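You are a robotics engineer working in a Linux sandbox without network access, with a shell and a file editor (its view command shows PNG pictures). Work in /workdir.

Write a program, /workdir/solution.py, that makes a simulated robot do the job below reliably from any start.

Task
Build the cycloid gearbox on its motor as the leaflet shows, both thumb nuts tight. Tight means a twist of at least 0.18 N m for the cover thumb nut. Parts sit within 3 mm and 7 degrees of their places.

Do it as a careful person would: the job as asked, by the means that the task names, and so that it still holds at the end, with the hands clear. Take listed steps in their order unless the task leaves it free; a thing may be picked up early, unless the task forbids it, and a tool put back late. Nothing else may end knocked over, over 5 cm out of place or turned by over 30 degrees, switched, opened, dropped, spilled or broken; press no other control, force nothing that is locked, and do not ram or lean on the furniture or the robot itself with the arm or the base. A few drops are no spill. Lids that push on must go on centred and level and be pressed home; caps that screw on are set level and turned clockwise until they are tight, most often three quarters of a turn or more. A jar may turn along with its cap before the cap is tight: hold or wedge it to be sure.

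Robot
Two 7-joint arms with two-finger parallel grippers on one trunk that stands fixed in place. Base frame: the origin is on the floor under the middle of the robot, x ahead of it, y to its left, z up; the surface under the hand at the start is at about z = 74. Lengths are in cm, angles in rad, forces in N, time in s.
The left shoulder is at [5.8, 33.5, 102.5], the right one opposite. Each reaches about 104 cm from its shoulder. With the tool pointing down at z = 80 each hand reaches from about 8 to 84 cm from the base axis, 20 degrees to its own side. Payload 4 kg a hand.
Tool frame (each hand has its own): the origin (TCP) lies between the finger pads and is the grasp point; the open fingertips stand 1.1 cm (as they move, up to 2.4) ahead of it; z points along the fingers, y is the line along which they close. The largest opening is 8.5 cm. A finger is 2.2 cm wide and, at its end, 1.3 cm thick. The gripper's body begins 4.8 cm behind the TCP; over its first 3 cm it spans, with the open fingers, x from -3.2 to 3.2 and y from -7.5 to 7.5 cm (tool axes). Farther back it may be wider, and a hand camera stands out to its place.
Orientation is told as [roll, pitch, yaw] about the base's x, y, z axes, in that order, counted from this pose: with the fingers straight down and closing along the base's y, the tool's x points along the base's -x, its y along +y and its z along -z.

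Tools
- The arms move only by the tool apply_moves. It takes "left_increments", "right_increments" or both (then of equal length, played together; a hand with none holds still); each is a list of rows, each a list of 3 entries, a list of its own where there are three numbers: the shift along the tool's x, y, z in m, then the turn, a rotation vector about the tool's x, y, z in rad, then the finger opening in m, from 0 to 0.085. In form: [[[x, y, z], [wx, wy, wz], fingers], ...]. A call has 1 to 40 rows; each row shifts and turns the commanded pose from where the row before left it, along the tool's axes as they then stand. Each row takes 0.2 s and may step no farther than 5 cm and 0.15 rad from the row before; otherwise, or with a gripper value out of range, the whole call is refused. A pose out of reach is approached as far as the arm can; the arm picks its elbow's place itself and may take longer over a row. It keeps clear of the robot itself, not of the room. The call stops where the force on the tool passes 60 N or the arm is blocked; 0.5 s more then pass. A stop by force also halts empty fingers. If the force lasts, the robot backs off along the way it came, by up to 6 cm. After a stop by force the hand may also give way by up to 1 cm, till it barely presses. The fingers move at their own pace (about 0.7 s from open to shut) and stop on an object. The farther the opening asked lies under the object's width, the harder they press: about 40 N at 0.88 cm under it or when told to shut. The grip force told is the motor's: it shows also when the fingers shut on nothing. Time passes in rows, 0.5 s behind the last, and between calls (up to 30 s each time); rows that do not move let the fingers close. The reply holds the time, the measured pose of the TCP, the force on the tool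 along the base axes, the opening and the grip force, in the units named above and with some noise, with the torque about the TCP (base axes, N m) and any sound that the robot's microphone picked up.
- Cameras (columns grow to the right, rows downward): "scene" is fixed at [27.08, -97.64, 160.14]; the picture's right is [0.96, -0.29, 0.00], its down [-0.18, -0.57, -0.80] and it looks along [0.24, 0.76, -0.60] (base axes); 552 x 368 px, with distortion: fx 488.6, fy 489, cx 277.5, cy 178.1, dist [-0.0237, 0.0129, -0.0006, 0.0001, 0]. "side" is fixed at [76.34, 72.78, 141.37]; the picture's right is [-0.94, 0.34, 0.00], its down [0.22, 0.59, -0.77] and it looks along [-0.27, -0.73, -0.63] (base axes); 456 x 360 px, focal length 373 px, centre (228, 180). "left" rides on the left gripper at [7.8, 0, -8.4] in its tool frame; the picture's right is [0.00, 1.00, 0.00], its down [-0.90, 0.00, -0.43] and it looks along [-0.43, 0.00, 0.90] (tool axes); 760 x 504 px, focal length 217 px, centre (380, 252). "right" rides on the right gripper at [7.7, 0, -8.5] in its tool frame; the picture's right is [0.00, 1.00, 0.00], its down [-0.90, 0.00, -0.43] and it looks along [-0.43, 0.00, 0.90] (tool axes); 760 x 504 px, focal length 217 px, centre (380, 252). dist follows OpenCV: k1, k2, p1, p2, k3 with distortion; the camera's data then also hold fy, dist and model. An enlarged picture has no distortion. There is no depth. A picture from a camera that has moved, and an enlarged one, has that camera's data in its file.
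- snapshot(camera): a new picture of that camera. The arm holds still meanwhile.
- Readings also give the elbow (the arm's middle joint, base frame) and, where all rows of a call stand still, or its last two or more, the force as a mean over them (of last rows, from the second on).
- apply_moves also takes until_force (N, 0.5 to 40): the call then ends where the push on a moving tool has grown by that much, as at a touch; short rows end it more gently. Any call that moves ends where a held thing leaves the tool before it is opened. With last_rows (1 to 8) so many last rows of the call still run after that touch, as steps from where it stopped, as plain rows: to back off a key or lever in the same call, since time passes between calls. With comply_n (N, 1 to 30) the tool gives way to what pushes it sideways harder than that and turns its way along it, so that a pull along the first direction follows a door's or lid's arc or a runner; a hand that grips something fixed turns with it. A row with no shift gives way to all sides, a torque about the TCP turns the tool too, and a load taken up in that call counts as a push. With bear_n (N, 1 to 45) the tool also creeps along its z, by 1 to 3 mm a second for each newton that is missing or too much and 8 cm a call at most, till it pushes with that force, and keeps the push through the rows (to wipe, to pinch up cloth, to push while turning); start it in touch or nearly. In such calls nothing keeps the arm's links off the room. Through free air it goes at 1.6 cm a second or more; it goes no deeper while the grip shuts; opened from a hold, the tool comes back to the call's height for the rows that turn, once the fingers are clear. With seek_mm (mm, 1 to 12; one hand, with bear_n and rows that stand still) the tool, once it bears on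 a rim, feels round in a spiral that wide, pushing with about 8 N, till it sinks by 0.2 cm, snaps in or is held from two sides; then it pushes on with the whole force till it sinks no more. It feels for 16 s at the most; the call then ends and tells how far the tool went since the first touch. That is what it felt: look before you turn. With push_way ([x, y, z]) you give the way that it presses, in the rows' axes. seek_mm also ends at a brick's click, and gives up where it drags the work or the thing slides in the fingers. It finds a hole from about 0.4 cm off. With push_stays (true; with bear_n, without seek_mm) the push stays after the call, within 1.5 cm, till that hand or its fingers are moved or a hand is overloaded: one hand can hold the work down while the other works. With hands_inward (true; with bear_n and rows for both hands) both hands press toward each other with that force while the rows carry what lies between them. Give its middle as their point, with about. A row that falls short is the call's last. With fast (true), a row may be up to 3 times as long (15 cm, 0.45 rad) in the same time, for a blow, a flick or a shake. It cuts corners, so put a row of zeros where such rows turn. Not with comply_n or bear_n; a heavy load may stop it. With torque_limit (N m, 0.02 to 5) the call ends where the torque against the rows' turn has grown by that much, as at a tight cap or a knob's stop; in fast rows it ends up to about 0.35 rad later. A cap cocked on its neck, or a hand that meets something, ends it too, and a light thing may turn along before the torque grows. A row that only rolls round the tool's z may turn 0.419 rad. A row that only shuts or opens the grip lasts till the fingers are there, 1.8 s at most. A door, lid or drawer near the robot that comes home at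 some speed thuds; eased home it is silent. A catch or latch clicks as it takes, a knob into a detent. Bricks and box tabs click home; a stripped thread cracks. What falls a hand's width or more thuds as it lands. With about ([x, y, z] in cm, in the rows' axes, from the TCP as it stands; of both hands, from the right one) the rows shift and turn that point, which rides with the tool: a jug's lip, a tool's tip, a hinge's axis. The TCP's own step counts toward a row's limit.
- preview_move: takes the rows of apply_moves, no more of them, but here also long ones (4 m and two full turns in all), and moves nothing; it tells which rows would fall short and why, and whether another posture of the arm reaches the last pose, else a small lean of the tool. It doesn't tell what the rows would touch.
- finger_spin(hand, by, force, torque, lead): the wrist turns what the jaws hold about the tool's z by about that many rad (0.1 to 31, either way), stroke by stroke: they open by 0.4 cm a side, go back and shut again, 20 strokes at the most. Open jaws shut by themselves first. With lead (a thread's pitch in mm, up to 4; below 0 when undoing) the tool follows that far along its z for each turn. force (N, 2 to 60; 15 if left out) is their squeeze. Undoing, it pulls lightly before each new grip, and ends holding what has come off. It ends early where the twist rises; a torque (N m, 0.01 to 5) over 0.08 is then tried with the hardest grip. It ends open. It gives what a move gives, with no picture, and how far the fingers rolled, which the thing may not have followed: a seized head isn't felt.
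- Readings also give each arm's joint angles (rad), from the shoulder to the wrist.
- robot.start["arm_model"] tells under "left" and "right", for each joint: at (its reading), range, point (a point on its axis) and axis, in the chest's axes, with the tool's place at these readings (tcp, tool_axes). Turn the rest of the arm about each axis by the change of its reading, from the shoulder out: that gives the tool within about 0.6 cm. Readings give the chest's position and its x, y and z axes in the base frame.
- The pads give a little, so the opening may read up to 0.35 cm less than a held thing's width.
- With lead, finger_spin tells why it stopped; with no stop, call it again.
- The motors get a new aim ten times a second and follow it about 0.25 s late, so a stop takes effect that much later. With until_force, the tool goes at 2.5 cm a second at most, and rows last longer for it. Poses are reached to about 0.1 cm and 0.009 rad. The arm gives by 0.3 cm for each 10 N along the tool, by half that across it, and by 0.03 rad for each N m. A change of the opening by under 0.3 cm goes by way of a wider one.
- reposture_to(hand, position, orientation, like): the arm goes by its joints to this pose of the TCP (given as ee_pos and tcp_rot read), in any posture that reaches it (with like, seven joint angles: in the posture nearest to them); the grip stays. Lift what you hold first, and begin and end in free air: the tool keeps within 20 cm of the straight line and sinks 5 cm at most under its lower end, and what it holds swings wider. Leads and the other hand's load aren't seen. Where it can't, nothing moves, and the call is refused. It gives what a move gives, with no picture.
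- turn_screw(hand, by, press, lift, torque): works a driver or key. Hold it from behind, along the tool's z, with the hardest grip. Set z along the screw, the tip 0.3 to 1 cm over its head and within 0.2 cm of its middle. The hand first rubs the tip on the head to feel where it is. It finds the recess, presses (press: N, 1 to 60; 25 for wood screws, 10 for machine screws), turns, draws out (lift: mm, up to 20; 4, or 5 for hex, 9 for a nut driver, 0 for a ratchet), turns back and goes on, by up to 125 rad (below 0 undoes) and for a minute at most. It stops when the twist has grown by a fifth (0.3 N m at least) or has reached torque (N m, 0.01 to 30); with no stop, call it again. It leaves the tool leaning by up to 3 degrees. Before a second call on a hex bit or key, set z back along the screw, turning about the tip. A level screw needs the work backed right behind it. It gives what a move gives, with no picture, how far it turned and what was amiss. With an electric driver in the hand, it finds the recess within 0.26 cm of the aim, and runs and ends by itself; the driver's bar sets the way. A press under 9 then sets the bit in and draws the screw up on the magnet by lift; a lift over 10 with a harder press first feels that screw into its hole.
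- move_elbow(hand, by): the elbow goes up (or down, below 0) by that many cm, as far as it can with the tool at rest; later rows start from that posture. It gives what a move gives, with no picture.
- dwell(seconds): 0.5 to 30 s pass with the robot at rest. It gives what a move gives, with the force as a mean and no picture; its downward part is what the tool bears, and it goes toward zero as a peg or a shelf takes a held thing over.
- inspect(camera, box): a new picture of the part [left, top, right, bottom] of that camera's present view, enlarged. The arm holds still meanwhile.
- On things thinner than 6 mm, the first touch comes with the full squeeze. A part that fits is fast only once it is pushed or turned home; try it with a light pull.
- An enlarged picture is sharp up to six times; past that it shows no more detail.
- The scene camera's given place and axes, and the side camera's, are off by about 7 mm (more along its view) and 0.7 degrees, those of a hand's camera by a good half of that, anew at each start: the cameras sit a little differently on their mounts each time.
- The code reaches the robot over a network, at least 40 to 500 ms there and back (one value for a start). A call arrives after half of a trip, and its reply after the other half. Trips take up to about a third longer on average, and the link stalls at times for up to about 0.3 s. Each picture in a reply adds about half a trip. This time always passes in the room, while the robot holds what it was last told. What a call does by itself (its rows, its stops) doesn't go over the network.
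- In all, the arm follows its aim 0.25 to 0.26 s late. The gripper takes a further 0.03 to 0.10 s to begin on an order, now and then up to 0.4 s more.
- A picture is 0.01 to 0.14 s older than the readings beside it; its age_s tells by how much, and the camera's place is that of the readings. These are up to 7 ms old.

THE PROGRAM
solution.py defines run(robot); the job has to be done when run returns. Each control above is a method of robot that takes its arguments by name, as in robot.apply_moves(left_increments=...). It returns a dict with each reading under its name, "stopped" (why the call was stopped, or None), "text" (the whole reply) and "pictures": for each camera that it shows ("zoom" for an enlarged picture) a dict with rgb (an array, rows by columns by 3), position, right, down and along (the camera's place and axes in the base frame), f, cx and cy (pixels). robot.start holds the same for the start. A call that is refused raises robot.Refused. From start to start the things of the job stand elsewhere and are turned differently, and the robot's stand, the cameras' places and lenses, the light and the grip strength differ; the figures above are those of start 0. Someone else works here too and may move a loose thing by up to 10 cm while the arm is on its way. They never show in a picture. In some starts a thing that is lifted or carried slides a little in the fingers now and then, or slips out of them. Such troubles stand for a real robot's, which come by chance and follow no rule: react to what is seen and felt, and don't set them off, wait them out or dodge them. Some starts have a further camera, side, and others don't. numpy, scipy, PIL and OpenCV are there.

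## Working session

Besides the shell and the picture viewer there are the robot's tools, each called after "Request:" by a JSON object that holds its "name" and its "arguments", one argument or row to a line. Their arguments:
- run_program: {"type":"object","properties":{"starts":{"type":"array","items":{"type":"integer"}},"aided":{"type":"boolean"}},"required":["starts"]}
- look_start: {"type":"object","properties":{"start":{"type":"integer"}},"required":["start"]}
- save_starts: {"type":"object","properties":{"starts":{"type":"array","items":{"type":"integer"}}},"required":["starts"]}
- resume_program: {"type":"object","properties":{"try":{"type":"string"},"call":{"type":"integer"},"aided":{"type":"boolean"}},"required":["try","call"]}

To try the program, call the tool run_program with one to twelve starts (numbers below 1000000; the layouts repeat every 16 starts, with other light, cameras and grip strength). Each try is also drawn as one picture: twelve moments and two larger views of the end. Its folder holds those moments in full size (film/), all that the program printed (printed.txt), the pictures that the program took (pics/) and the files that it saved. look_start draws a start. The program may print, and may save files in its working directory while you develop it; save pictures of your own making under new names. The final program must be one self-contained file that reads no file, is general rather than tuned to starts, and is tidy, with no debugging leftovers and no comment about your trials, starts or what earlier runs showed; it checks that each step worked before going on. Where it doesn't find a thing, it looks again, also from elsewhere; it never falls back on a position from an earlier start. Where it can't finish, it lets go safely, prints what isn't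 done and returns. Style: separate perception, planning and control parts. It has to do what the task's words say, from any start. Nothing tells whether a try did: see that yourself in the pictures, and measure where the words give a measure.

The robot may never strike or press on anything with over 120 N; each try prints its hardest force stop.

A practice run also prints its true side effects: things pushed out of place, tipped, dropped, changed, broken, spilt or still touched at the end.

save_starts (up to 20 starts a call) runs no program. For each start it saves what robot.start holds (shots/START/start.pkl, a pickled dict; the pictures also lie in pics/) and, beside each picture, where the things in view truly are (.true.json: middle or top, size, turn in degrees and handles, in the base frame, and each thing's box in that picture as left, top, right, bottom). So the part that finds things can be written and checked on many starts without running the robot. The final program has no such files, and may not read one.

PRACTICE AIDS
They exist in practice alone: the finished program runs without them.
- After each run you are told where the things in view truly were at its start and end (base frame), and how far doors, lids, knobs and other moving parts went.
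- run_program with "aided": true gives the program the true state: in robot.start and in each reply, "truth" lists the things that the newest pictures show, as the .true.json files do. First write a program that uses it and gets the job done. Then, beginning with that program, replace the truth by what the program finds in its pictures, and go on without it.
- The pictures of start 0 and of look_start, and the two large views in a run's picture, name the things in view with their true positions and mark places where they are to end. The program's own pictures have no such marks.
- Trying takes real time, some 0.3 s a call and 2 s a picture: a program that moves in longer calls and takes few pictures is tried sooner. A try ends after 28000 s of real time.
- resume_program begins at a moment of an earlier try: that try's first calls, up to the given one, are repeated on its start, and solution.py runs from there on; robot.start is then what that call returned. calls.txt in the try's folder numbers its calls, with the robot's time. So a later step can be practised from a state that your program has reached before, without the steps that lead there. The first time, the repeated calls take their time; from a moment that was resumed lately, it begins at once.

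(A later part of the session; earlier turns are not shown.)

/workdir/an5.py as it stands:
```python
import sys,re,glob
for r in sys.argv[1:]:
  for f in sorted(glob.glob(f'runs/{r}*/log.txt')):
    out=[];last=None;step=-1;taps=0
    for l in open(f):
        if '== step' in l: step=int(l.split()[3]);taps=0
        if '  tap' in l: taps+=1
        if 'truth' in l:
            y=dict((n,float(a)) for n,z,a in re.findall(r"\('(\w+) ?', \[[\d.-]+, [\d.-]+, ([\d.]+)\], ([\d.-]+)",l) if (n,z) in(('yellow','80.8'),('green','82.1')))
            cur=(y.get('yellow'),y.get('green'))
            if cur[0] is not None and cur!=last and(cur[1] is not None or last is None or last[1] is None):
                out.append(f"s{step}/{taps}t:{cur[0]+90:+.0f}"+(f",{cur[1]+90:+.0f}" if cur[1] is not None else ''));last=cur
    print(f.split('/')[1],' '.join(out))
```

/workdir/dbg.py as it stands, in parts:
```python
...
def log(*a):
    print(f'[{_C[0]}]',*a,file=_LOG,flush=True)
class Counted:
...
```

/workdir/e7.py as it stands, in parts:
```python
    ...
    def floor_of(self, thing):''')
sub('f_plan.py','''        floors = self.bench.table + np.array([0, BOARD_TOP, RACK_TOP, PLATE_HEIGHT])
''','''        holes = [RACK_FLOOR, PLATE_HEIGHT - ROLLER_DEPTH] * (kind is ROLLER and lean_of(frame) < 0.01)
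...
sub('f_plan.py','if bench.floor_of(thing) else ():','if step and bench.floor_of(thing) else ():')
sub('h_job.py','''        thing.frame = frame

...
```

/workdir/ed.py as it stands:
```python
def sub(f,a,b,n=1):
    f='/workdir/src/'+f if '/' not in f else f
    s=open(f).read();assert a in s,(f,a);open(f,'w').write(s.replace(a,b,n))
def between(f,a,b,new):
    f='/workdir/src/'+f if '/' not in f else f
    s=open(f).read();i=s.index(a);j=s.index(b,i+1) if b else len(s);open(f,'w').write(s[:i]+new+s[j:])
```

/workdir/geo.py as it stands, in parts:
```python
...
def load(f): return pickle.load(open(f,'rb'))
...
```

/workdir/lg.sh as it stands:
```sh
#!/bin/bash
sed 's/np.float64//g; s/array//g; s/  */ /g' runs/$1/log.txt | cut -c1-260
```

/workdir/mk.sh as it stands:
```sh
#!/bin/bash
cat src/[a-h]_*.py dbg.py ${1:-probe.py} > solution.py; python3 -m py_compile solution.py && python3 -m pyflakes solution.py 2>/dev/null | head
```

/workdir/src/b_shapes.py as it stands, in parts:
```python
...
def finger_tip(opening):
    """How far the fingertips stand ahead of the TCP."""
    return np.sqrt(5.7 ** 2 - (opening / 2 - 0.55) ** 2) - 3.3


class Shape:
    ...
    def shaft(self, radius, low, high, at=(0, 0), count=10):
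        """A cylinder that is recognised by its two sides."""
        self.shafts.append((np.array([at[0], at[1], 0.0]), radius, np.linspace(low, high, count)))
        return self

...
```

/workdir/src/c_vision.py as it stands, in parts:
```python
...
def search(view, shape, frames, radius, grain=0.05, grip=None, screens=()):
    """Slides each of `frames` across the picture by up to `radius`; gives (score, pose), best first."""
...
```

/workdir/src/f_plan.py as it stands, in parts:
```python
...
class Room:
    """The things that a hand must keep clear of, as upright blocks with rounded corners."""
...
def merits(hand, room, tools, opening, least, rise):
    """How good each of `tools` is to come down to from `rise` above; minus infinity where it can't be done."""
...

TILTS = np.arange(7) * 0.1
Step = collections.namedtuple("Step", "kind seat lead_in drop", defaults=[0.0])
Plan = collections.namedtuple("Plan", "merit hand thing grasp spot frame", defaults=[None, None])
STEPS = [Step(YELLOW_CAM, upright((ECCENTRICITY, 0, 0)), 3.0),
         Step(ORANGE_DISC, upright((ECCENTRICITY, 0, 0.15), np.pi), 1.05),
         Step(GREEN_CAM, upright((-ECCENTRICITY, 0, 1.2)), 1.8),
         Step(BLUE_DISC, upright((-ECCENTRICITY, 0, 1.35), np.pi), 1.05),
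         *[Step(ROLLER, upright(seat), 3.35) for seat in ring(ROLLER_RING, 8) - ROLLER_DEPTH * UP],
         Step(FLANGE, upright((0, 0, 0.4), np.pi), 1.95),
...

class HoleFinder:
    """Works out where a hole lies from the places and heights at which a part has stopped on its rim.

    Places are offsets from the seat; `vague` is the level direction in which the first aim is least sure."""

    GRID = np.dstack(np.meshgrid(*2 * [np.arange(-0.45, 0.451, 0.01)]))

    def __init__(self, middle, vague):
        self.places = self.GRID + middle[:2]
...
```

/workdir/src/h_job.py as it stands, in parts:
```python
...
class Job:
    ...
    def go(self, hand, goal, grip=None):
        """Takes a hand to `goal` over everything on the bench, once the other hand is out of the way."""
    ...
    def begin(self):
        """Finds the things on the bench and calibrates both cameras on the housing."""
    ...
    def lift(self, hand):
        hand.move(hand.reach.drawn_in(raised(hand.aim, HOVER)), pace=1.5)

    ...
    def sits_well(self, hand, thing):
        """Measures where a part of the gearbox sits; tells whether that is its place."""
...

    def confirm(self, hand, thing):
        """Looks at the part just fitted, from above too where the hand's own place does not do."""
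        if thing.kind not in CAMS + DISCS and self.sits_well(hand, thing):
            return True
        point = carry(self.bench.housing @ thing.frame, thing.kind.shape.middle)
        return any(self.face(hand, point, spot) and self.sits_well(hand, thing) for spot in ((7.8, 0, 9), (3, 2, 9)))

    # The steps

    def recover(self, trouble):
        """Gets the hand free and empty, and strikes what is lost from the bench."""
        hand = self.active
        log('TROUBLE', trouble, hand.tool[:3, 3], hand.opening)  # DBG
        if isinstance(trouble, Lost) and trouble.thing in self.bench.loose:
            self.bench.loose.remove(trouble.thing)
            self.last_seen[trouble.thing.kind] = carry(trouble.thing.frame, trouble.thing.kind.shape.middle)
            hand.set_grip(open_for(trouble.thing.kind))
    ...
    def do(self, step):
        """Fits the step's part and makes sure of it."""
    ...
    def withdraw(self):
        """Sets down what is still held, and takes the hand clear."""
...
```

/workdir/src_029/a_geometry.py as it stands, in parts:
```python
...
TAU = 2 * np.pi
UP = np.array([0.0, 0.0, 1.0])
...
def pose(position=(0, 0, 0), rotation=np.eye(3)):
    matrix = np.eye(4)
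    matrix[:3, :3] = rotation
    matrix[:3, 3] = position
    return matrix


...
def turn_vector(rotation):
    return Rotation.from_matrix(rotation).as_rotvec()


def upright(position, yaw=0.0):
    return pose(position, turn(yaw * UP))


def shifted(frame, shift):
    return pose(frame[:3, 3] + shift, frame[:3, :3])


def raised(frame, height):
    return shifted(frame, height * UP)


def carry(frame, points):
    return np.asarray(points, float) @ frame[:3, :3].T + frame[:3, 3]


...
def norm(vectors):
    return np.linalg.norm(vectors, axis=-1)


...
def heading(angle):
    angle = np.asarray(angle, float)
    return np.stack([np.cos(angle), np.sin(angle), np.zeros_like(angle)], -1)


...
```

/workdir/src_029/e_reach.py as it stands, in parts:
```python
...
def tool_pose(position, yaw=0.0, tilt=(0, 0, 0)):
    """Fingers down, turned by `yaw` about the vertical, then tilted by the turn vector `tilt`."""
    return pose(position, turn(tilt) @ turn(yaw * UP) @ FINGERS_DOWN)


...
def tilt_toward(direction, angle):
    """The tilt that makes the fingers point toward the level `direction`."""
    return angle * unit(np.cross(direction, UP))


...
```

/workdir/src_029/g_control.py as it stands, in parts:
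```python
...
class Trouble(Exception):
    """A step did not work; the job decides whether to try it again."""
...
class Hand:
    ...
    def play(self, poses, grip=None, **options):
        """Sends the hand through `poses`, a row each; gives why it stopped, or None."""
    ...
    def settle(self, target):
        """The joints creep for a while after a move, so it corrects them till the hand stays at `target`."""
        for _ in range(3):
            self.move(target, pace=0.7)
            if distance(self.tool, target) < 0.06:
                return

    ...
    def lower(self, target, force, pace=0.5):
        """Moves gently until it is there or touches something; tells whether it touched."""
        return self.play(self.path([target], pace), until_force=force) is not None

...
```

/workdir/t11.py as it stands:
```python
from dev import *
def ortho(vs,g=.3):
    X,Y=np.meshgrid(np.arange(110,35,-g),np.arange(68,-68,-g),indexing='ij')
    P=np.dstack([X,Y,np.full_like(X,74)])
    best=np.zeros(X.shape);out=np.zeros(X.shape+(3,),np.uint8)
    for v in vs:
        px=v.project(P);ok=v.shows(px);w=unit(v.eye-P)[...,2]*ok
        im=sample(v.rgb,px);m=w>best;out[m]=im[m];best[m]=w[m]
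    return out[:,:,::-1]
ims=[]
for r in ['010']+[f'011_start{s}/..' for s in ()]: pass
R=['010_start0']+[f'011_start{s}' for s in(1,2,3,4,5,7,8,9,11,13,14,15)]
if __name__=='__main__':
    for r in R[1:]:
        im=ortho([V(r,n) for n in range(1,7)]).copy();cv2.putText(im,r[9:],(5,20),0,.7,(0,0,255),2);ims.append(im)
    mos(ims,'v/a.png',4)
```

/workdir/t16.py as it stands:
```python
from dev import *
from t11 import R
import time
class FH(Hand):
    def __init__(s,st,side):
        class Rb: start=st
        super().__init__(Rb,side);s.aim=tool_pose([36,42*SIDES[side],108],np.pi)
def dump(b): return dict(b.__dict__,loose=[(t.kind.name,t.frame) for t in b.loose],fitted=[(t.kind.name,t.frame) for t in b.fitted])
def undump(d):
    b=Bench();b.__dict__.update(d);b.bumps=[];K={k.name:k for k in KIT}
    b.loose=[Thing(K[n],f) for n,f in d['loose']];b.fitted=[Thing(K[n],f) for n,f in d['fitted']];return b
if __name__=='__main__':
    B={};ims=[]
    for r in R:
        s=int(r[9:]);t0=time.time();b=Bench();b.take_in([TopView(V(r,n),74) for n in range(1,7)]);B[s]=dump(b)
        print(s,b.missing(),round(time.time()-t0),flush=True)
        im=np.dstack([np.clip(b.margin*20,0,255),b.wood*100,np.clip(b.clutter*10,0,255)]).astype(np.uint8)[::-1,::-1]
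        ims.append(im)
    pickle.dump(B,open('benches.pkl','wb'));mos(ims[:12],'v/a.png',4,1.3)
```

Request:
{"name": "run_program", "arguments": {
  "starts": [21,23,25,30],
  "aided": true
}}

```text
start 21: the program ran to its end; ended at 1378 s after 499 calls; force stops 0; side effects: none; picture: runs/031_start21/film.png
truly, at the start (base frame, cm): yellow cam middle [79.6, 24.3, 74.6], turned -90.0 degrees; orange lobed disc middle [55.3, 16.1, 74.5], turned 106.0 degrees; green cam middle [76.8, 13.6, 74.6], turned 143.0 degrees; blue lobed disc middle [67.2, 14.6, 74.5], turned -59.0 degrees; ring roller middle [61.1, -30.2, 76.9], turned -94.0 degrees; ring roller middle [60.8, -34.4, 76.9], turned -94.0 degrees; ring roller middle [60.5, -38.6, 76.9], turned -94.0 degrees; ring roller middle [60.2, -42.8, 76.9], turned -94.0 degrees; ring roller middle [66.1, -30.6, 76.9], turned -94.0 degrees; ring roller middle [65.8, -34.8, 76.9], turned -94.0 degrees; ring roller middle [65.5, -39.0, 76.9], turned -94.0 degrees; ring roller middle [65.2, -43.1, 76.9], turned -94.0 degrees; output flange middle [58.5, 0.8, 76.9], turned 49.0 degrees; ball bearing middle [71.6, 22.4, 74.5], turned 19.0 degrees; gearbox cover middle [76.6, -8.9, 74.9], turned 67.0 degrees; cover thumb nut middle [73.5, 5.7, 74.7], turned -43.0 degrees
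truly, at the end (base frame, cm): yellow cam middle [63.4, -11.2, 80.8], turned -89.0 degrees; orange lobed disc middle [63.4, -11.2, 80.9], turned 116.0 degrees; green cam middle [63.4, -10.8, 82.1], turned -89.0 degrees; blue lobed disc middle [63.3, -10.9, 82.1], turned -90.0 degrees; ring roller middle [65.8, -8.7, 81.5], turned -64.0 degrees; ring roller middle [63.4, -7.7, 81.5], turned 168.0 degrees; ring roller middle [63.4, -14.3, 81.5], turned -95.0 degrees; ring roller middle [61.1, -13.4, 81.5], turned -80.0 degrees; ring roller middle [66.7, -11.0, 81.5], turned -117.0 degrees; ring roller middle [65.7, -13.3, 81.5], turned -109.0 degrees; ring roller middle [61.0, -8.6, 81.5], turned -109.0 degrees; ring roller middle [60.1, -11.0, 81.5], turned -12.0 degrees; output flange middle [63.4, -11.0, 83.6], turned 63.0 degrees; ball bearing middle [63.4, -11.0, 83.9], turned -3.0 degrees; gearbox cover middle [63.4, -11.0, 84.8], turned 89.0 degrees; cover thumb nut middle [63.4, -17.4, 85.4], turned -132.0 degrees
The gearbox is built and both thumb nuts are tight.

start 23: the program ran to its end; ended at 1351 s after 484 calls; force stops 0; side effects: none; picture: runs/031_start23/film.png
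truly, at the start (base frame, cm): yellow cam middle [57.9, 24.3, 74.6], turned 51.0 degrees; orange lobed disc middle [74.2, 23.8, 74.5], turned -164.0 degrees; green cam middle [66.1, -28.2, 74.6], turned 117.0 degrees; blue lobed disc middle [87.5, 10.4, 74.5], turned 170.0 degrees; ring roller middle [58.5, -39.3, 76.9], turned -63.0 degrees; ring roller middle [60.4, -43.0, 76.9], turned -63.0 degrees; ring roller middle [62.3, -46.8, 76.9], turned -63.0 degrees; ring roller middle [64.2, -50.5, 76.9], turned -63.0 degrees; ring roller middle [63.0, -37.0, 76.9], turned -63.0 degrees; ring roller middle [64.9, -40.8, 76.9], turned -63.0 degrees; ring roller middle [66.8, -44.5, 76.9], turned -63.0 degrees; ring roller middle [68.6, -48.3, 76.9], turned -63.0 degrees; output flange middle [54.7, -21.0, 76.9], turned -92.0 degrees; ball bearing middle [64.6, 14.8, 74.5], turned -2.0 degrees; gearbox cover middle [83.1, -6.6, 74.9], turned 118.0 degrees; cover thumb nut middle [66.3, 4.0, 74.7], turned -86.0 degrees
truly, at the end (base frame, cm): yellow cam middle [68.4, -16.2, 80.8], turned -90.0 degrees; orange lobed disc middle [68.5, -16.2, 80.9], turned 167.0 degrees; green cam middle [68.4, -15.8, 82.1], turned -88.0 degrees; blue lobed disc middle [68.3, -15.8, 82.1], turned 168.0 degrees; ring roller middle [70.8, -18.3, 81.5], turned -11.0 degrees; ring roller middle [68.4, -12.7, 81.5], turned -94.0 degrees; ring roller middle [66.1, -13.6, 81.5], turned -19.0 degrees; ring roller middle [65.1, -16.0, 81.5], turned 19.0 degrees; ring roller middle [71.7, -16.0, 81.5], turned -19.0 degrees; ring roller middle [70.7, -13.6, 81.5], turned 34.0 degrees; ring roller middle [68.4, -19.3, 81.5], turned 4.0 degrees; ring roller middle [66.1, -18.3, 81.5], turned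 -56.0 degrees; output flange middle [68.4, -16.0, 83.6], turned -38.0 degrees; ball bearing middle [68.4, -16.0, 83.9], turned -45.0 degrees; gearbox cover middle [68.5, -16.0, 84.8], turned 90.0 degrees; cover thumb nut middle [68.4, -22.4, 85.4], turned -143.0 degrees
The gearbox is built and both thumb nuts are tight.

start 25: the program ran to its end; ended at 1264 s after 438 calls; force stops 0; side effects: none; picture: runs/031_start25/film.png
truly, at the start (base frame, cm): yellow cam middle [71.6, -17.1, 74.6], turned -112.0 degrees; orange lobed disc middle [60.5, 13.7, 74.5], turned 94.0 degrees; green cam middle [80.4, -20.8, 74.6], turned -149.0 degrees; blue lobed disc middle [54.4, 0.8, 74.5], turned 40.0 degrees; ring roller middle [58.3, -26.0, 76.9], turned -77.0 degrees; ring roller middle [59.3, -30.1, 76.9], turned -77.0 degrees; ring roller middle [60.2, -34.1, 76.9], turned -77.0 degrees; ring roller middle [61.2, -38.2, 76.9], turned -77.0 degrees; ring roller middle [63.2, -24.8, 76.9], turned -77.0 degrees; ring roller middle [64.1, -28.9, 76.9], turned -77.0 degrees; ring roller middle [65.1, -33.0, 76.9], turned -77.0 degrees; ring roller middle [66.0, -37.1, 76.9], turned -77.0 degrees; output flange middle [71.1, -2.3, 76.9], turned 139.0 degrees; ball bearing middle [83.3, 19.6, 74.5], turned 81.0 degrees; gearbox cover middle [82.2, -35.1, 74.9], turned -96.0 degrees; cover thumb nut middle [83.8, -10.5, 74.7], turned -172.0 degrees
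truly, at the end (base frame, cm): yellow cam middle [63.4, -11.2, 80.8], turned -91.0 degrees; orange lobed disc middle [63.4, -11.3, 80.9], turned 65.0 degrees; green cam middle [63.4, -10.8, 82.1], turned -90.0 degrees; blue lobed disc middle [63.5, -10.8, 82.1], turned 12.0 degrees; ring roller middle [65.7, -8.7, 81.5], turned -62.0 degrees; ring roller middle [63.4, -7.7, 81.5], turned -92.0 degrees; ring roller middle [61.1, -8.7, 81.5], turned -1.0 degrees; ring roller middle [60.1, -11.0, 81.5], turned -2.0 degrees; ring roller middle [66.7, -11.0, 81.5], turned -107.0 degrees; ring roller middle [65.7, -13.4, 81.5], turned -1.0 degrees; ring roller middle [63.4, -14.3, 81.5], turned 14.0 degrees; ring roller middle [61.1, -13.4, 81.5], turned -69.0 degrees; output flange middle [63.4, -11.0, 83.6], turned 65.0 degrees; ball bearing middle [63.4, -11.0, 83.9], turned 66.0 degrees; gearbox cover middle [63.4, -10.9, 84.8], turned -90.0 degrees; cover thumb nut middle [63.4, -17.4, 85.4], turned 141.0 degrees
The gearbox is built and both thumb nuts are tight.

start 30: the program ran to its end; ended at 1254 s after 457 calls; force stops 0; side effects: none; picture: runs/031_start30/film.png
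truly, at the start (base frame, cm): yellow cam middle [72.1, 18.3, 74.6], turned -180.0 degrees; orange lobed disc middle [75.1, -6.1, 74.5], turned 131.0 degrees; green cam middle [47.3, -17.6, 74.6], turned -138.0 degrees; blue lobed disc middle [47.1, 3.0, 74.5], turned 118.0 degrees; ring roller middle [53.9, -34.2, 76.9], turned -92.0 degrees; ring roller middle [53.7, -38.4, 76.9], turned -92.0 degrees; ring roller middle [53.6, -42.6, 76.9], turned -92.0 degrees; ring roller middle [53.4, -46.8, 76.9], turned -92.0 degrees; ring roller middle [58.9, -34.5, 76.9], turned -92.0 degrees; ring roller middle [58.7, -38.6, 76.9], turned -92.0 degrees; ring roller middle [58.6, -42.8, 76.9], turned -92.0 degrees; ring roller middle [58.4, -47.0, 76.9], turned -92.0 degrees; output flange middle [61.1, 17.4, 76.9], turned -35.0 degrees; ball bearing middle [62.7, 2.6, 74.5], turned -121.0 degrees; gearbox cover middle [73.1, -31.2, 74.9], turned 74.0 degrees; cover thumb nut middle [48.7, -4.8, 74.7], turned 0.0 degrees
truly, at the end (base frame, cm): yellow cam middle [58.4, -16.2, 80.8], turned -90.0 degrees; orange lobed disc middle [58.5, -16.2, 80.9], turned 168.0 degrees; green cam middle [58.4, -15.8, 82.1], turned -83.0 degrees; blue lobed disc middle [58.3, -15.7, 82.1], turned 115.0 degrees; ring roller middle [60.7, -13.6, 81.5], turned -62.0 degrees; ring roller middle [58.4, -12.7, 81.5], turned 162.0 degrees; ring roller middle [56.1, -13.7, 81.5], turned -10.0 degrees; ring roller middle [56.1, -18.4, 81.5], turned -69.0 degrees; ring roller middle [61.7, -16.0, 81.5], turned -116.0 degrees; ring roller middle [60.7, -18.3, 81.5], turned -108.0 degrees; ring roller middle [58.4, -19.3, 81.5], turned 5.0 degrees; ring roller middle [55.1, -16.0, 81.5],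 turned -17.0 degrees; output flange middle [58.4, -16.0, 83.6], turned -38.0 degrees; ball bearing middle [58.4, -16.0, 83.9], turned -163.0 degrees; gearbox cover middle [58.5, -16.1, 84.8], turned 90.0 degrees; cover thumb nut middle [58.4, -22.4, 85.4], turned -25.0 degrees
The gearbox is built and both thumb nuts are tight.
```

```bash
cd /workdir; python3 an5.py 031; grep -h "TROUBLE\|STOP\|SOUND" runs/031*/log.txt | cut -c1-160; ./lg.sh 031_start30 | sed -n '/== step 2/,/== step 6/p' | grep -v 'plan\|examine\|moved' | sed "s/('yellow'[^)]*), //; s/('orange'[^)]*), //" | cut -c1-170 | tail -50
```

```text
031_start21 s0/1t:+0 s2/0t:+0,-1 s3/1t:+0,+1 s3/2t:+0,+0 s12/0t:+1,+1
031_start23 s0/6t:-1 s1/0t:+0 s2/0t:-1,+1 s3/0t:-1,+0 s3/2t:+0,+0 s3/4t:+0,+1 s12/0t:+0,+2
031_start25 s0/8t:-1 s2/1t:-1,+0
031_start30 s0/0t:-2 s1/2t:+0 s2/0t:+0,+0 s3/1t:+0,+2 s3/4t:+0,+7 s9/0t:+0,+6 s12/1t:+0,+7
[109] STOP stopped in row 10 (left hand): the held thing left the tool; the commanded pose is now the measured one 0.96 [56.95  8.96 79.04]
[109] TROUBLE the green cam has slipped out of the fingers [56.95  8.96 79.04] 0.96
[339] TROUBLE the flange has slid in the fingers [ 63.24 -10.84  89.92] 1.67
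[94] TROUBLE the orange disc is not where it was [74.2  23.62 80.09] 6.86
[139] TROUBLE the blue disc is not where it was [46.44  2.3  80.31] 6.85
[117] == step 2 308
[124] grip 2.21 29.8 [-0.2 -0.7 -0.2] [-0.016 0.017 0.08 ]
[127] truth apply_moves [('green ', [58.4, -15.8, 85.3], -90.0, 0)]
[128] hold 33 0.74 [-0.091 0.041 -0. 0. -0. -0.007] 2.21 abs [-0.09 0.07 2.803]
[128] theld [ 0.15 -0.08 -0.13] tilt 0 0.2
[129] truth apply_moves [('green ', [58.5, -15.7, 84.3], -90.0, 0)]
[130] truth apply_moves [('green ', [58.4, -15.8, 84.3], -90.0, 0)]
[131] truth apply_moves [('green ', [58.4, -15.7, 84.4], -91.0, 0)]
[132] truth apply_moves [('green ', [58.4, -15.8, 82.1], -90.0, 0)]
[132] tap [0. 0.] [-0.021 -0.023 0.021] False [-1. -3.5 5.6] [-0.004 -0.004 0. ]
[136] fitted 34 green cam 0.69 [-0.242 0.005 1.2 ] -0.4
[136] == step 3 352
[139] TROUBLE the blue disc is not where it was [46.44 2.3 80.31] 6.85
[144] wide 36 blue disc [([54.2, 2.4, 76.2])] true [([54.3, 2.5, 74.5], 0, 118.0)]
[150] locate [37, 38, 39] blue disc at [54.2 2.4 76.2] 0.86 (([54.39, 2.39, 74.44]), 0) true [([54.3, 2.5, 74.5], 0)]
[158] grip 5.69 29.9 [-0.3 -0.4 0.3] [0.044 0.001 0.006]
[161] truth apply_moves [('green ', [58.4, -15.8, 82.1], -90.0, 0), ('blue l', [58.8, -15.7, 84.2], 116.0, 0)]
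[162] truth apply_moves [('green ', [58.4, -15.8, 82.1], -90.0, 0), ('blue l', [58.4, -15.8, 84.7], 116.0, 0)]
[163] hold 41 0.77 [0.03 0.183 0. 0. 0. 0.001] 5.69 abs [ 0.003 -0.006 2.193]
[163] theld [-0. -0.19 -0.04] tilt 0 0.3
[164] truth apply_moves [('green ', [58.4, -15.8, 82.1], -90.0, 0), ('blue l', [58.3, -15.9, 83.8], 116.0, 0)]
[165] truth apply_moves [('green ', [58.4, -15.8, 82.1], -90.0, 0), ('blue l', [58.4, -15.7, 83.6], 116.0, 1)]
[166] truth apply_moves [('green ', [58.4, -15.8, 82.1], -90.0, 0), ('blue l', [58.2, -15.6, 83.1], 116.0, 0)]
[166] tap [0.005 0.042] [-0.106 0.123 1.02 ] True [0.5 0.4 0.9] [-0.004 0.001 0.006]
[167] truth apply_moves [('green ', [58.4, -15.8, 82.1], -88.0, 0), ('blue l', [58.3, -15.7, 83.1], 116.0, 0)]
[167] tap [0.005 0.042] [-0.026 0.073 1.02 ] True [-0.2 0.1 1.3] [-0.004 0.001 0.004]
[168] tap [0.015 0.032] [0.004 0.076 1.02 ] True [0.2 0.7 0.5] [-0.003 0.001 0.006]
[169] truth apply_moves [('green ', [58.4, -15.8, 82.1], -88.0, 1), ('blue l', [58.3, -15.7, 83.1], 116.0, 0)]
[169] tap [0.005 0.012] [-0.015 0.068 1.02 ] True [-0.6 0. 0.2] [-0.002 0. 0.006]
[170] truth apply_moves [('green ', [58.4, -15.8, 82.1], -83.0, 0), ('blue l', [58.3, -15.8, 82.1], 116.0, 0)]
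[170] tap [0.005 0.002] [-0.066 -0.034 0.1 ] True [-0.3 0.4 1.6] [-0.003 0.001 0.006]
[174] fitted 42 blue disc 0.82 [-0.139 -0.047 1.35 ] 0.3
[175] fitted 43 green cam 0.67 [-0.174 -0.016 1.2 ] 7.1
[175] == step 4 472
[184] grip 1.0 29.9 [ 0.3 -0.3 -1.1] [-0.029 -0.063 0.104]
[187] hold 45 0.64 [ 0.031 0.097 -0. -0. 0.005 -0. ] 1.0 abs [0.123 0.091 6.253]
[187] theld [-0.02 -0.12 -0.07] tilt 1 0.6
[193] tap [ 0.04 -0. ] [-0.006 -0.093 0.03 ] True [-1.8 0.9 1. ] [-0.006 -0. -0.005]
[196] fitted 46 roller 0.81 [ 0.024 3.238 -1. ] 67.5
[196] == step 5 518
[202] grip 0.97 29.7 [-0.4 -0.4 -0.1] [-0.049 -0.04 -0.056]
[206] hold 48 0.70 [-0.072 0.07 -0. -0. 0.004 0. ] 0.97 abs [-0.022 0.069 6.093]
[206] theld [ 0.08 -0.14 -0.1 ] tilt 1 0.4
[212] tap [0.028 0.028] [-0.002 0.013 0.001] True [ 0.4 -0.4 0.3] [-0.004 -0. -0.001]
[215] fitted 49 roller 0.72 [-2.355 2.298 -1. ] 120.0
[215] == step 6 567
```

```bash
cd /workdir && head -30 probe_nut.py; sed -n '165,180p' runs/031_start30/calls.txt | cut -c1-200; grep -A14 '^\[170\]' runs/031_start30/replies.txt | cut -c1-200 | head -8; ls runs/031_start30 | grep -v '^v[0-9]'; python3 - <<'E'
from t16 import *
B=load('benches.pkl')
print([tuple(undump(B[k]).housing[:2,3].round(0)) for k in range(16)])
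E
```

```text
def run(robot):
    robot=Counted(robot)
    job=Job(robot);job.start0=robot.start;job.begin()
    job.do(STEPS[14]);save(job,15)
    step=STEPS[15]
    while True:
        thing=min((t for t in job.bench.loose if t.kind is NUT),key=lambda t:distance(t.frame,job.bench.housing@step.seat))
        plan=job.take(thing,step);hand=plan.hand
        if plan.spot is None: break
        job.set_down(hand,plan.spot)
    seat=job.line_up(hand,step)
    hand.move(raised(seat,1.5)@hand.hold,pace=.7)
    st=lambda:(hand.part[:3,3]-seat[:3,3],hand.force,hand.reply[hand.side+'_wrist_torque'],hand.opening,hand.reply['stopped'])
    for k in range(4):
        hand.tap(seat@hand.hold,1.3,-.3);log('tap',*st())
    hand.look(carry(seat,ring(2.5,12)))
    for k in range(4):
        hand.call('finger_spin',hand=hand.side,by=12.6,force=15,torque=.25,lead=1.0);log('spin',*st());log(hand.reply['text'].split('chest axes')[1])
        hand.look(carry(seat,ring(2.5,12)))
165 339.4 s apply_moves
166 341.8 s apply_moves
167 344.2 s apply_moves
168 346.4 s apply_moves
169 348.8 s apply_moves
170 351.9 s apply_moves
171 352.9 s apply_moves
172 354.7 s apply_moves
173 356.8 s apply_moves
174 356.9 s inspect
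175 357.5 s inspect
176 361.1 s apply_moves
177 361.2 s inspect
178 363.5 s apply_moves
179 365.7 s apply_moves
180 366.6 s apply_moves
[170] apply_moves {'right_increments': 12, 'until_force': 3}
clock: 351.9
left_ee_pos: [36.04, 42.07, 108.2]
left_tcp_rot: [0.0, -0.005, 3.142]
left_contact_force: [-0.8, 0.8, 0.0]
left_wrist_torque: [-0.01, 0.01, -0.03]
left_opening: 3.35
left_grip_force: 0.0
calls.txt
film
film.png
loc037.pkl
log.txt
pics
printed.txt
replies.txt
solution.py
wide036.pkl
[(np.float64(59.0), np.float64(-6.0)), (np.float64(63.0), np.float64(-12.0)), (np.float64(63.0), np.float64(-1.0)), (np.float64(64.0), np.float64(4.0)), (np.float64(63.0), np.float64(-11.0)), (np.float64(63.0), np.float64(-11.0)), (np.float64(63.0), np.float64(-10.0)), (np.float64(69.0), np.float64(-16.0)), (np.float64(58.0), np.float64(-16.0)), (np.float64(63.0), np.float64(-11.0)), (np.float64(58.0), np.float64(-6.0)), (np.float64(59.0), np.float64(-6.0)), (np.float64(63.0), np.float64(-17.0)), (np.float64(63.0), np.float64(4.0)), (np.float64(58.0), np.float64(-17.0)), (np.float64(64.0), np.float64(-1.0))]
```

```bash
cd /workdir && cp -r src src_031 && python3 - <<'E'
from ed import *
sub('f_plan.py','''class HoleFinder:''','''def pressing_pose(hand, room, point):
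    """The best pose that has one front edge of each fingertip level with `point`, to either side of it."""
    tools = [tool_pose((0, 0, 0), yaw, tilt_toward(heading(yaw), tilt)) @ pose((-1.1 * np.sign(tilt), 0, -finger_tip(ASTRIDE)))
             for yaw in np.arange(12) * TAU / 12 for tilt in (0.1, -0.1, 0.3, -0.3)]
    values = merits(hand, room, [shifted(tool, point + 0.3 * UP) for tool in tools], ASTRIDE, 0.0, 3.0)
    values -= [norm(tool[:2, 2]) for tool in tools]
    return shifted(tools[values.argmax()], point) if np.isfinite(values.max()) else None


class HoleFinder:''')
sub('f_plan.py','TILTS = np.arange(7) * 0.1\n','TILTS = np.arange(7) * 0.1\nASTRIDE = 1.2\n')
sub('h_job.py','''    # The steps
''','''    def twist_cam(self, hand, cam, angle):
        """Turns a cam within the play of its bore, under the fingertips set astride the shaft."""
        pivot = carry(self.bench.housing, (cam.frame[2, 3] + cam.kind.height) * UP)
        tool = pressing_pose(hand, Room(self.bench), pivot)
        if tool is None:
            raise Trouble(f"no room to turn the {cam.kind.name}")
        self.go(hand, raised(tool, 2.5), ASTRIDE)
        hand.settle(raised(tool, 0.5))
        if hand.lower(raised(tool, -0.4), 2, 0.15) and abs(hand.tool[2, 3] - tool[2, 3]) < 0.35:
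            log('  touch', (hand.tool - tool)[:3, 3], hand.force, hand.opening)  # DBG
            turned = [upright(pivot, part * angle) @ shifted(hand.aim, -pivot) for part in (0, 0, 0, 0.5, 1, 1, 1)]
            hand.play(turned, bear_n=4)
            log('  turned', (hand.tool - turned[-1])[:3, 3], np.degrees(turn_vector(hand.tool[:3, :3] @ turned[0][:3, :3].T)), hand.force)  # DBG
        self.lift(hand)

    # The steps
''')
E
cat > probe_twist.py <<'E'
def run(robot):
    try:
        job=Job(Counted(robot));job.begin()
        for k in (0,2):
            job.do(STEPS[k]);job.do(STEPS[k+1]);hand=job.active;cam,disc=job.bench.fitted[-2:]
            for a in (5,-5,-5,5,12,-24,12):
                log('== twist',a)
                job.twist_cam(hand,cam,np.radians(a))
                job.confirm(hand,disc);job.sits_well(hand,cam)
        job.withdraw()
    except Exception:
        import traceback;log(traceback.format_exc());raise
E
./mk.sh probe_twist.py
```

```text
(no output)
```

Request:
{"name": "run_program", "arguments": {
  "starts": [30,3],
  "aided": true
}}

```text
start 30: the program ran to its end; ended at 564 s after 314 calls; force stops 0; side effects: none; picture: runs/032_start30/film.png
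truly, at the start (base frame, cm): yellow cam middle [72.1, 18.3, 74.6], turned -180.0 degrees; orange lobed disc middle [75.1, -6.1, 74.5], turned 131.0 degrees; green cam middle [47.3, -17.6, 74.6], turned -138.0 degrees; blue lobed disc middle [47.1, 3.0, 74.5], turned 118.0 degrees; ring roller middle [53.9, -34.2, 76.9], turned -92.0 degrees; ring roller middle [53.7, -38.4, 76.9], turned -92.0 degrees; ring roller middle [53.6, -42.6, 76.9], turned -92.0 degrees; ring roller middle [53.4, -46.8, 76.9], turned -92.0 degrees; ring roller middle [58.9, -34.5, 76.9], turned -92.0 degrees; ring roller middle [58.7, -38.6, 76.9], turned -92.0 degrees; ring roller middle [58.6, -42.8, 76.9], turned -92.0 degrees; ring roller middle [58.4, -47.0, 76.9], turned -92.0 degrees; output flange middle [61.1, 17.4, 76.9], turned -35.0 degrees; ball bearing middle [62.7, 2.6, 74.5], turned -121.0 degrees; gearbox cover middle [73.1, -31.2, 74.9], turned 74.0 degrees; cover thumb nut middle [48.7, -4.8, 74.7], turned 0.0 degrees
truly, at the end (base frame, cm): yellow cam middle [58.4, -16.2, 80.8], turned -91.0 degrees; orange lobed disc middle [58.5, -16.2, 80.9], turned 168.0 degrees; green cam middle [58.3, -15.8, 82.1], turned -83.0 degrees; blue lobed disc middle [58.3, -15.7, 82.1], turned 126.0 degrees; ring roller middle [53.9, -34.2, 76.9], turned -92.0 degrees; ring roller middle [53.7, -38.4, 76.9], turned -92.0 degrees; ring roller middle [53.6, -42.6, 76.9], turned -92.0 degrees; ring roller middle [53.4, -46.8, 76.9], turned -92.0 degrees; ring roller middle [58.9, -34.5, 76.9], turned -92.0 degrees; ring roller middle [58.7, -38.6, 76.9], turned -92.0 degrees; ring roller middle [58.6, -42.8, 76.9], turned -92.0 degrees; ring roller middle [58.4, -47.0, 76.9],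 turned -92.0 degrees; output flange middle [61.1, 17.4, 76.9], turned -35.0 degrees; ball bearing middle [62.7, 2.6, 74.5], turned -121.0 degrees; gearbox cover middle [73.1, -31.2, 74.9], turned 74.0 degrees; cover thumb nut middle [48.7, -4.8, 74.7], turned 0.0 degrees

start 3: the program ran to its end; ended at 459 s after 259 calls; force stops 0; side effects: none; picture: runs/032_start3/film.png
truly, at the start (base frame, cm): yellow cam middle [54.3, 41.8, 74.6], turned -121.0 degrees; orange lobed disc middle [90.8, 28.5, 74.5], turned 2.0 degrees; green cam middle [56.8, -7.1, 74.6], turned -89.0 degrees; blue lobed disc middle [51.6, 13.7, 74.5], turned 44.0 degrees; ring roller middle [56.0, -15.5, 76.9], turned -87.0 degrees; ring roller middle [56.2, -19.7, 76.9], turned -87.0 degrees; ring roller middle [56.4, -23.9, 76.9], turned -87.0 degrees; ring roller middle [56.6, -28.1, 76.9], turned -87.0 degrees; ring roller middle [61.0, -15.3, 76.9], turned -87.0 degrees; ring roller middle [61.2, -19.5, 76.9], turned -87.0 degrees; ring roller middle [61.4, -23.7, 76.9], turned -87.0 degrees; ring roller middle [61.6, -27.9, 76.9], turned -87.0 degrees; output flange middle [70.3, 16.5, 76.9], turned -5.0 degrees; ball bearing middle [75.8, -0.2, 74.5], turned 51.0 degrees; gearbox cover middle [77.6, -15.5, 74.9], turned 77.0 degrees; cover thumb nut middle [72.3, 28.3, 74.7], turned -19.0 degrees
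truly, at the end (base frame, cm): yellow cam middle [63.4, 3.8, 80.8], turned -94.0 degrees; orange lobed disc middle [63.4, 3.9, 80.9], turned -44.0 degrees; green cam middle [63.4, 4.2, 82.1], turned -92.0 degrees; blue lobed disc middle [63.5, 4.3, 82.1], turned 64.0 degrees; ring roller middle [56.0, -15.5, 76.9], turned -87.0 degrees; ring roller middle [56.2, -19.7, 76.9], turned -87.0 degrees; ring roller middle [56.4, -23.9, 76.9], turned -87.0 degrees; ring roller middle [56.6, -28.1, 76.9], turned -87.0 degrees; ring roller middle [61.0, -15.3, 76.9], turned -87.0 degrees; ring roller middle [61.2, -19.5, 76.9], turned -87.0 degrees; ring roller middle [61.4, -23.7, 76.9], turned -87.0 degrees; ring roller middle [61.6, -27.9, 76.9], turned -87.0 degrees; output flange middle [70.3, 16.5, 76.9], turned -5.0 degrees; ball bearing middle [75.8, -0.2, 74.5], turned 51.0 degrees; gearbox cover middle [77.6, -15.5, 74.9], turned 77.0 degrees; cover thumb nut middle [72.3, 28.3, 74.7], turned -19.0 degrees
```

```bash
cd /workdir && cat > an7.py <<'E'
import sys,re,glob
for f in sorted(glob.glob(f'runs/{sys.argv[1]}*/log.txt')):
    print(f);line='';t=''
    for l in open(f):
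        if 'truth' in l: t=' '.join(f'{n[0]}{float(a):.0f}' for n,a in re.findall(r"\('(\w+) ?\w?', \[[^\]]*\], ([\d.-]+)",l))
        if '== twist' in l: print(line,'|',t);line=l.split()[-1]+':'
        if 'touch' in l or 'turned' in l: line+=' '+re.sub(r'\s+',' ',l.split(']',1)[1]).strip()[:66]
        m=re.search(r'fitted \d+ (\w)\w+ \w+ (\S+) \[.*\] (\S+)',l)
        if m: line+=f' {m[1]}={m[3]}'
    print(line,'|',t)
E
python3 an7.py 032
```

```text
runs/032_start3/log.txt
 y=2.1 o=-0.4 y=1.5 | y-88 o-39
5: touch [ 0.007 -0.054 0.086] [-0.8 0.2 0.8] 1.25 turned [ 0.043 -0.11 -0.02 ] [-0.083 -0.28 4.533] [-1.6 0.2 3.8] o=0.5 y=3.2 | y-88 o-38
-5: touch [-0.013 -0.024 0.076] [0.2 0.1 0.4] 1.16 turned [ 0.037 -0.031 0.01 ] [-0.154 -0.242 -5.099] [-0.8 1.1 5.1] o=-3.2 y=-0.7 | y-91 o-42
-5: touch [-0.023 0.016 0.066] [ 0. -0.5 0.4] 1.17 turned [ 0.047 -0.011 0.02 ] [-0.127 0.013 -4.996] [-1.3 0.4 4.5] o=-6.6 y=-4.0 | y-95 o-45
5: touch [0.007 0.016 0.107] [0.5 0.2 0.6] 1.21 turned [ 0.043 -0.05 -0.03 ] [0.106 0.203 4.928] [-1.1 0.2 3.7] o=-5.1 y=-2.6 | y-93 o-44
12: touch [ 0.027 -0.014 0.107] [ 1.1 0.1 -0.1] 1.2 turned [ 0.105 -0.017 -0.05 ] [-0.128 -0.006 12.078] [-0.2 0. 4.5] o=-0.4 y=2.2 | y-88 o-39
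-24: touch [-0.033 -0.004 0.097] [0.4 0. 0.3] 1.15 turned [ 0.065 -0.06 -0.03 ] [ 0.098 -0.321 -23.748] [ 1.5 -0.1 4. o=-10.1 o=-10.1 y=-8.7 | y-98 o-49
12: touch [0.007 0.056 0.077] [-0.3 -0.3 0.7] 1.15 turned [ 0.005 0.053 -0.03 ] [-0.117 -0.262 12.032] [-0.8 1.1 2.7] o=-3.8 y=-1.7 g=-1.3 b=0.2 g=1.9 | y-92 o-42 g-91 b64
5: touch [ 0.008 -0.065 0.113] [0.2 0.2 0.9] 1.15 turned [ 0.069 0.012 -0.02 ] [-0.175 -0.043 4.853] [-0.4 -1.7 4. ] b=1.5 g=-0.3 | y-91 o-41 g-90 b66
-5: touch [-0.042 0.115 0.103] [-0.8 -0.9 1.1] 1.24 turned [-0.016 0.121 0. ] [ 0.334 -0.15 -5.305] [-0.5 -0.4 3.5] b=-0.3 g=1.1 | y-91 o-41 g-92 b64
-5: touch [0.078 0.005 0.123] [-0.6 -0.3 0.4] 1.19 turned [ 0.074 0.051 -0.01 ] [-0.123 -0.258 -5.123] [-0.8 -1.8 2.6 b=-1.7 g=-3.5 | y-91 o-41 g-93 b63
5: touch [-0.002 -0.015 0.133] [ 0. 0.4 -0.2] 1.18 turned [ 0.059 0.032 -0.03 ] [-0.127 -0.013 4.858] [-1.2 -1.5 3.9] b=1.2 g=-0.6 | y-91 o-41 g-90 b65
12: touch [0.028 0.035 0.113] [0.5 1. 1.2] 1.17 turned [ 0.074 0.02 -0.03 ] [-0.012 -0.08 12.083] [-0.5 -0.9 4. ] b=6.2 g=4.3 | y-89 o-39 g-85 b70
-24: touch [-0.012 -0.065 0.103] [ 0.1 -0.4 0.5] 1.17 turned [ 0.009 -0.007 -0.02 ] [ 0.073 0.145 -23.595] [-1. -0.1 3.9 b=-7.6 b=-7.6 g=-9.0 | y-97 o-47 g-99 b57
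12: touch [ 0.048 -0.005 0.123] [-0.6 0.7 -0.2] 1.16 turned [ 0.104 0.04 -0.03 ] [ 0.126 0.02 11.699] [-1.2 -1.5 4.6] b=-0.2 b=-0.2 g=-1.6 | y-94 o-44 g-92 b64
runs/032_start30/log.txt
 y=-1.3 o=-0.4 y=-1.8 | y-92 o167
5: touch [-0.028 -0.09 0.131] [-0.3 0.1 1. ] 1.19 turned [ 0.072 -0.067 -0.05 ] [0.175 0.044 4.967] [-0.2 -0.1 4.7] o=0.3 y=-1.9 | y-92 o167
-5: touch [-0.108 -0.05 0.111] [-0.7 0. 1. ] 1.26 turned [-0.134 -0.036 -0.02 ] [-0.178 -0.028 -5.082] [-0.6 -2.1 4. o=-2.5 y=-4.4 | y-95 o165
-5: touch [-0.028 0.05 0.121] [-0.3 -1. 0.2] 1.22 turned [ 0.026 0.004 -0.03 ] [-0.097 -0.309 -5.192] [-0.3 -0.2 3.7 o=-3.3 y=-4.6 | y-95 o164
5: touch [ 0.082 -0.03 0.111] [ 0. -0.9 0.6] 1.21 turned [ 0.092 -0.007 -0.02 ] [-0.022 -0.285 4.715] [-0.1 0.3 3.2] o=-2.5 y=-4.1 | y-95 o165
12: touch [ 0.022 -0.12 0.111] [-0.4 -0.7 -0.7] 1.18 turned [ 0.077 -0.105 -0.03 ] [ 0.16 -0.026 11.906] [ 0. -0.6 4.8] o=-2.1 y=-3.6 | y-94 o165
-24: touch [-0.028 -0.02 0.131] [-0.7 -0.5 0.8] 1.25 turned [-0.028 0.012 -0.03 ] [ -0.13 -0.528 -23.865] [-0.7 0.3 5.2 o=-6.6 y=-8.1 | y-99 o161
12: touch [-0.108 -0.02 0.121] [ 0. -0.2 0.4] 1.15 turned [ 0.007 0.035 -0.02 ] [ 0.097 -0.426 11.934] [-1.1 -0.9 4.6 o=-5.3 y=-6.6 g=-1.2 b=0.2 g=-2.3 | y-97 o162 g-92 b116
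5: touch [-0.078 -0.05 0.161] [0.7 0.2 0.8] 1.16 turned [-0.028 -0.047 -0.03 ] [-0.021 -0.285 5.23 ] [ 0.6 -0.4 4.4 b=0.9 g=0.4 | y-97 o163 g-91 b117
-5: touch [ 0.052 -0.09 0.141] [ 0.3 -0.4 1.1] 1.21 turned [-0.024 -0.136 -0.04 ] [ 0.361 -0.2 -5.007] [-2.2 -0.4 3.8] b=-0.2 g=-2.7 | y-96 o163 g-93 b116
-5: touch [-0.018 -0.06 0.131] [-0.3 0.7 0.5] 1.16 turned [-0.094 -0.086 -0.02 ] [-0.044 -0.41 -5.077] [-1.2 -0.8 5.2 b=-1.2 g=-3.7 | y-96 o163 g-94 b115
5: touch [ 0.062 -0.04 0.151] [-0.3 0.5 -0.9] 1.2 turned [ 0.082 -0.027 -0.04 ] [ 0.421 -0.343 4.911] [1. 0.7 2.5] b=-0.9 g=-3.3 | y-96 o163 g-93 b115
12: touch [-0.058 0.02 0.161] [ 0.3 -1.1 0.5] 1.25 turned [-0.023 -0.005 -0.04 ] [ 0.16 -0.026 11.906] [ 0.3 -0.4 5.8 b=8.6 b=8.6 g=5.8 | y-91 o168 g-84 b124
-24: touch [-0.048 0.15 0.151] [-0.5 0.7 1. ] 1.2 turned [-0.028 0.142 -0.04 ] [ -0.018 0.055 -24.007] [0.8 0.1 2.8] b=6.3 b=6.3 g=3.4 | y-91 o168 g-86 b122
12: touch [-0.088 -0.08 0.151] [ 1.2 -0.1 0.7] 1.18 turned [-0.023 0.025 -0.03 ] [-0.025 -0.16 11.928] [ 1.3 -0.2 2.8] b=10.0 b=9.9 g=7.0 | y-91 o168 g-83 b126
```

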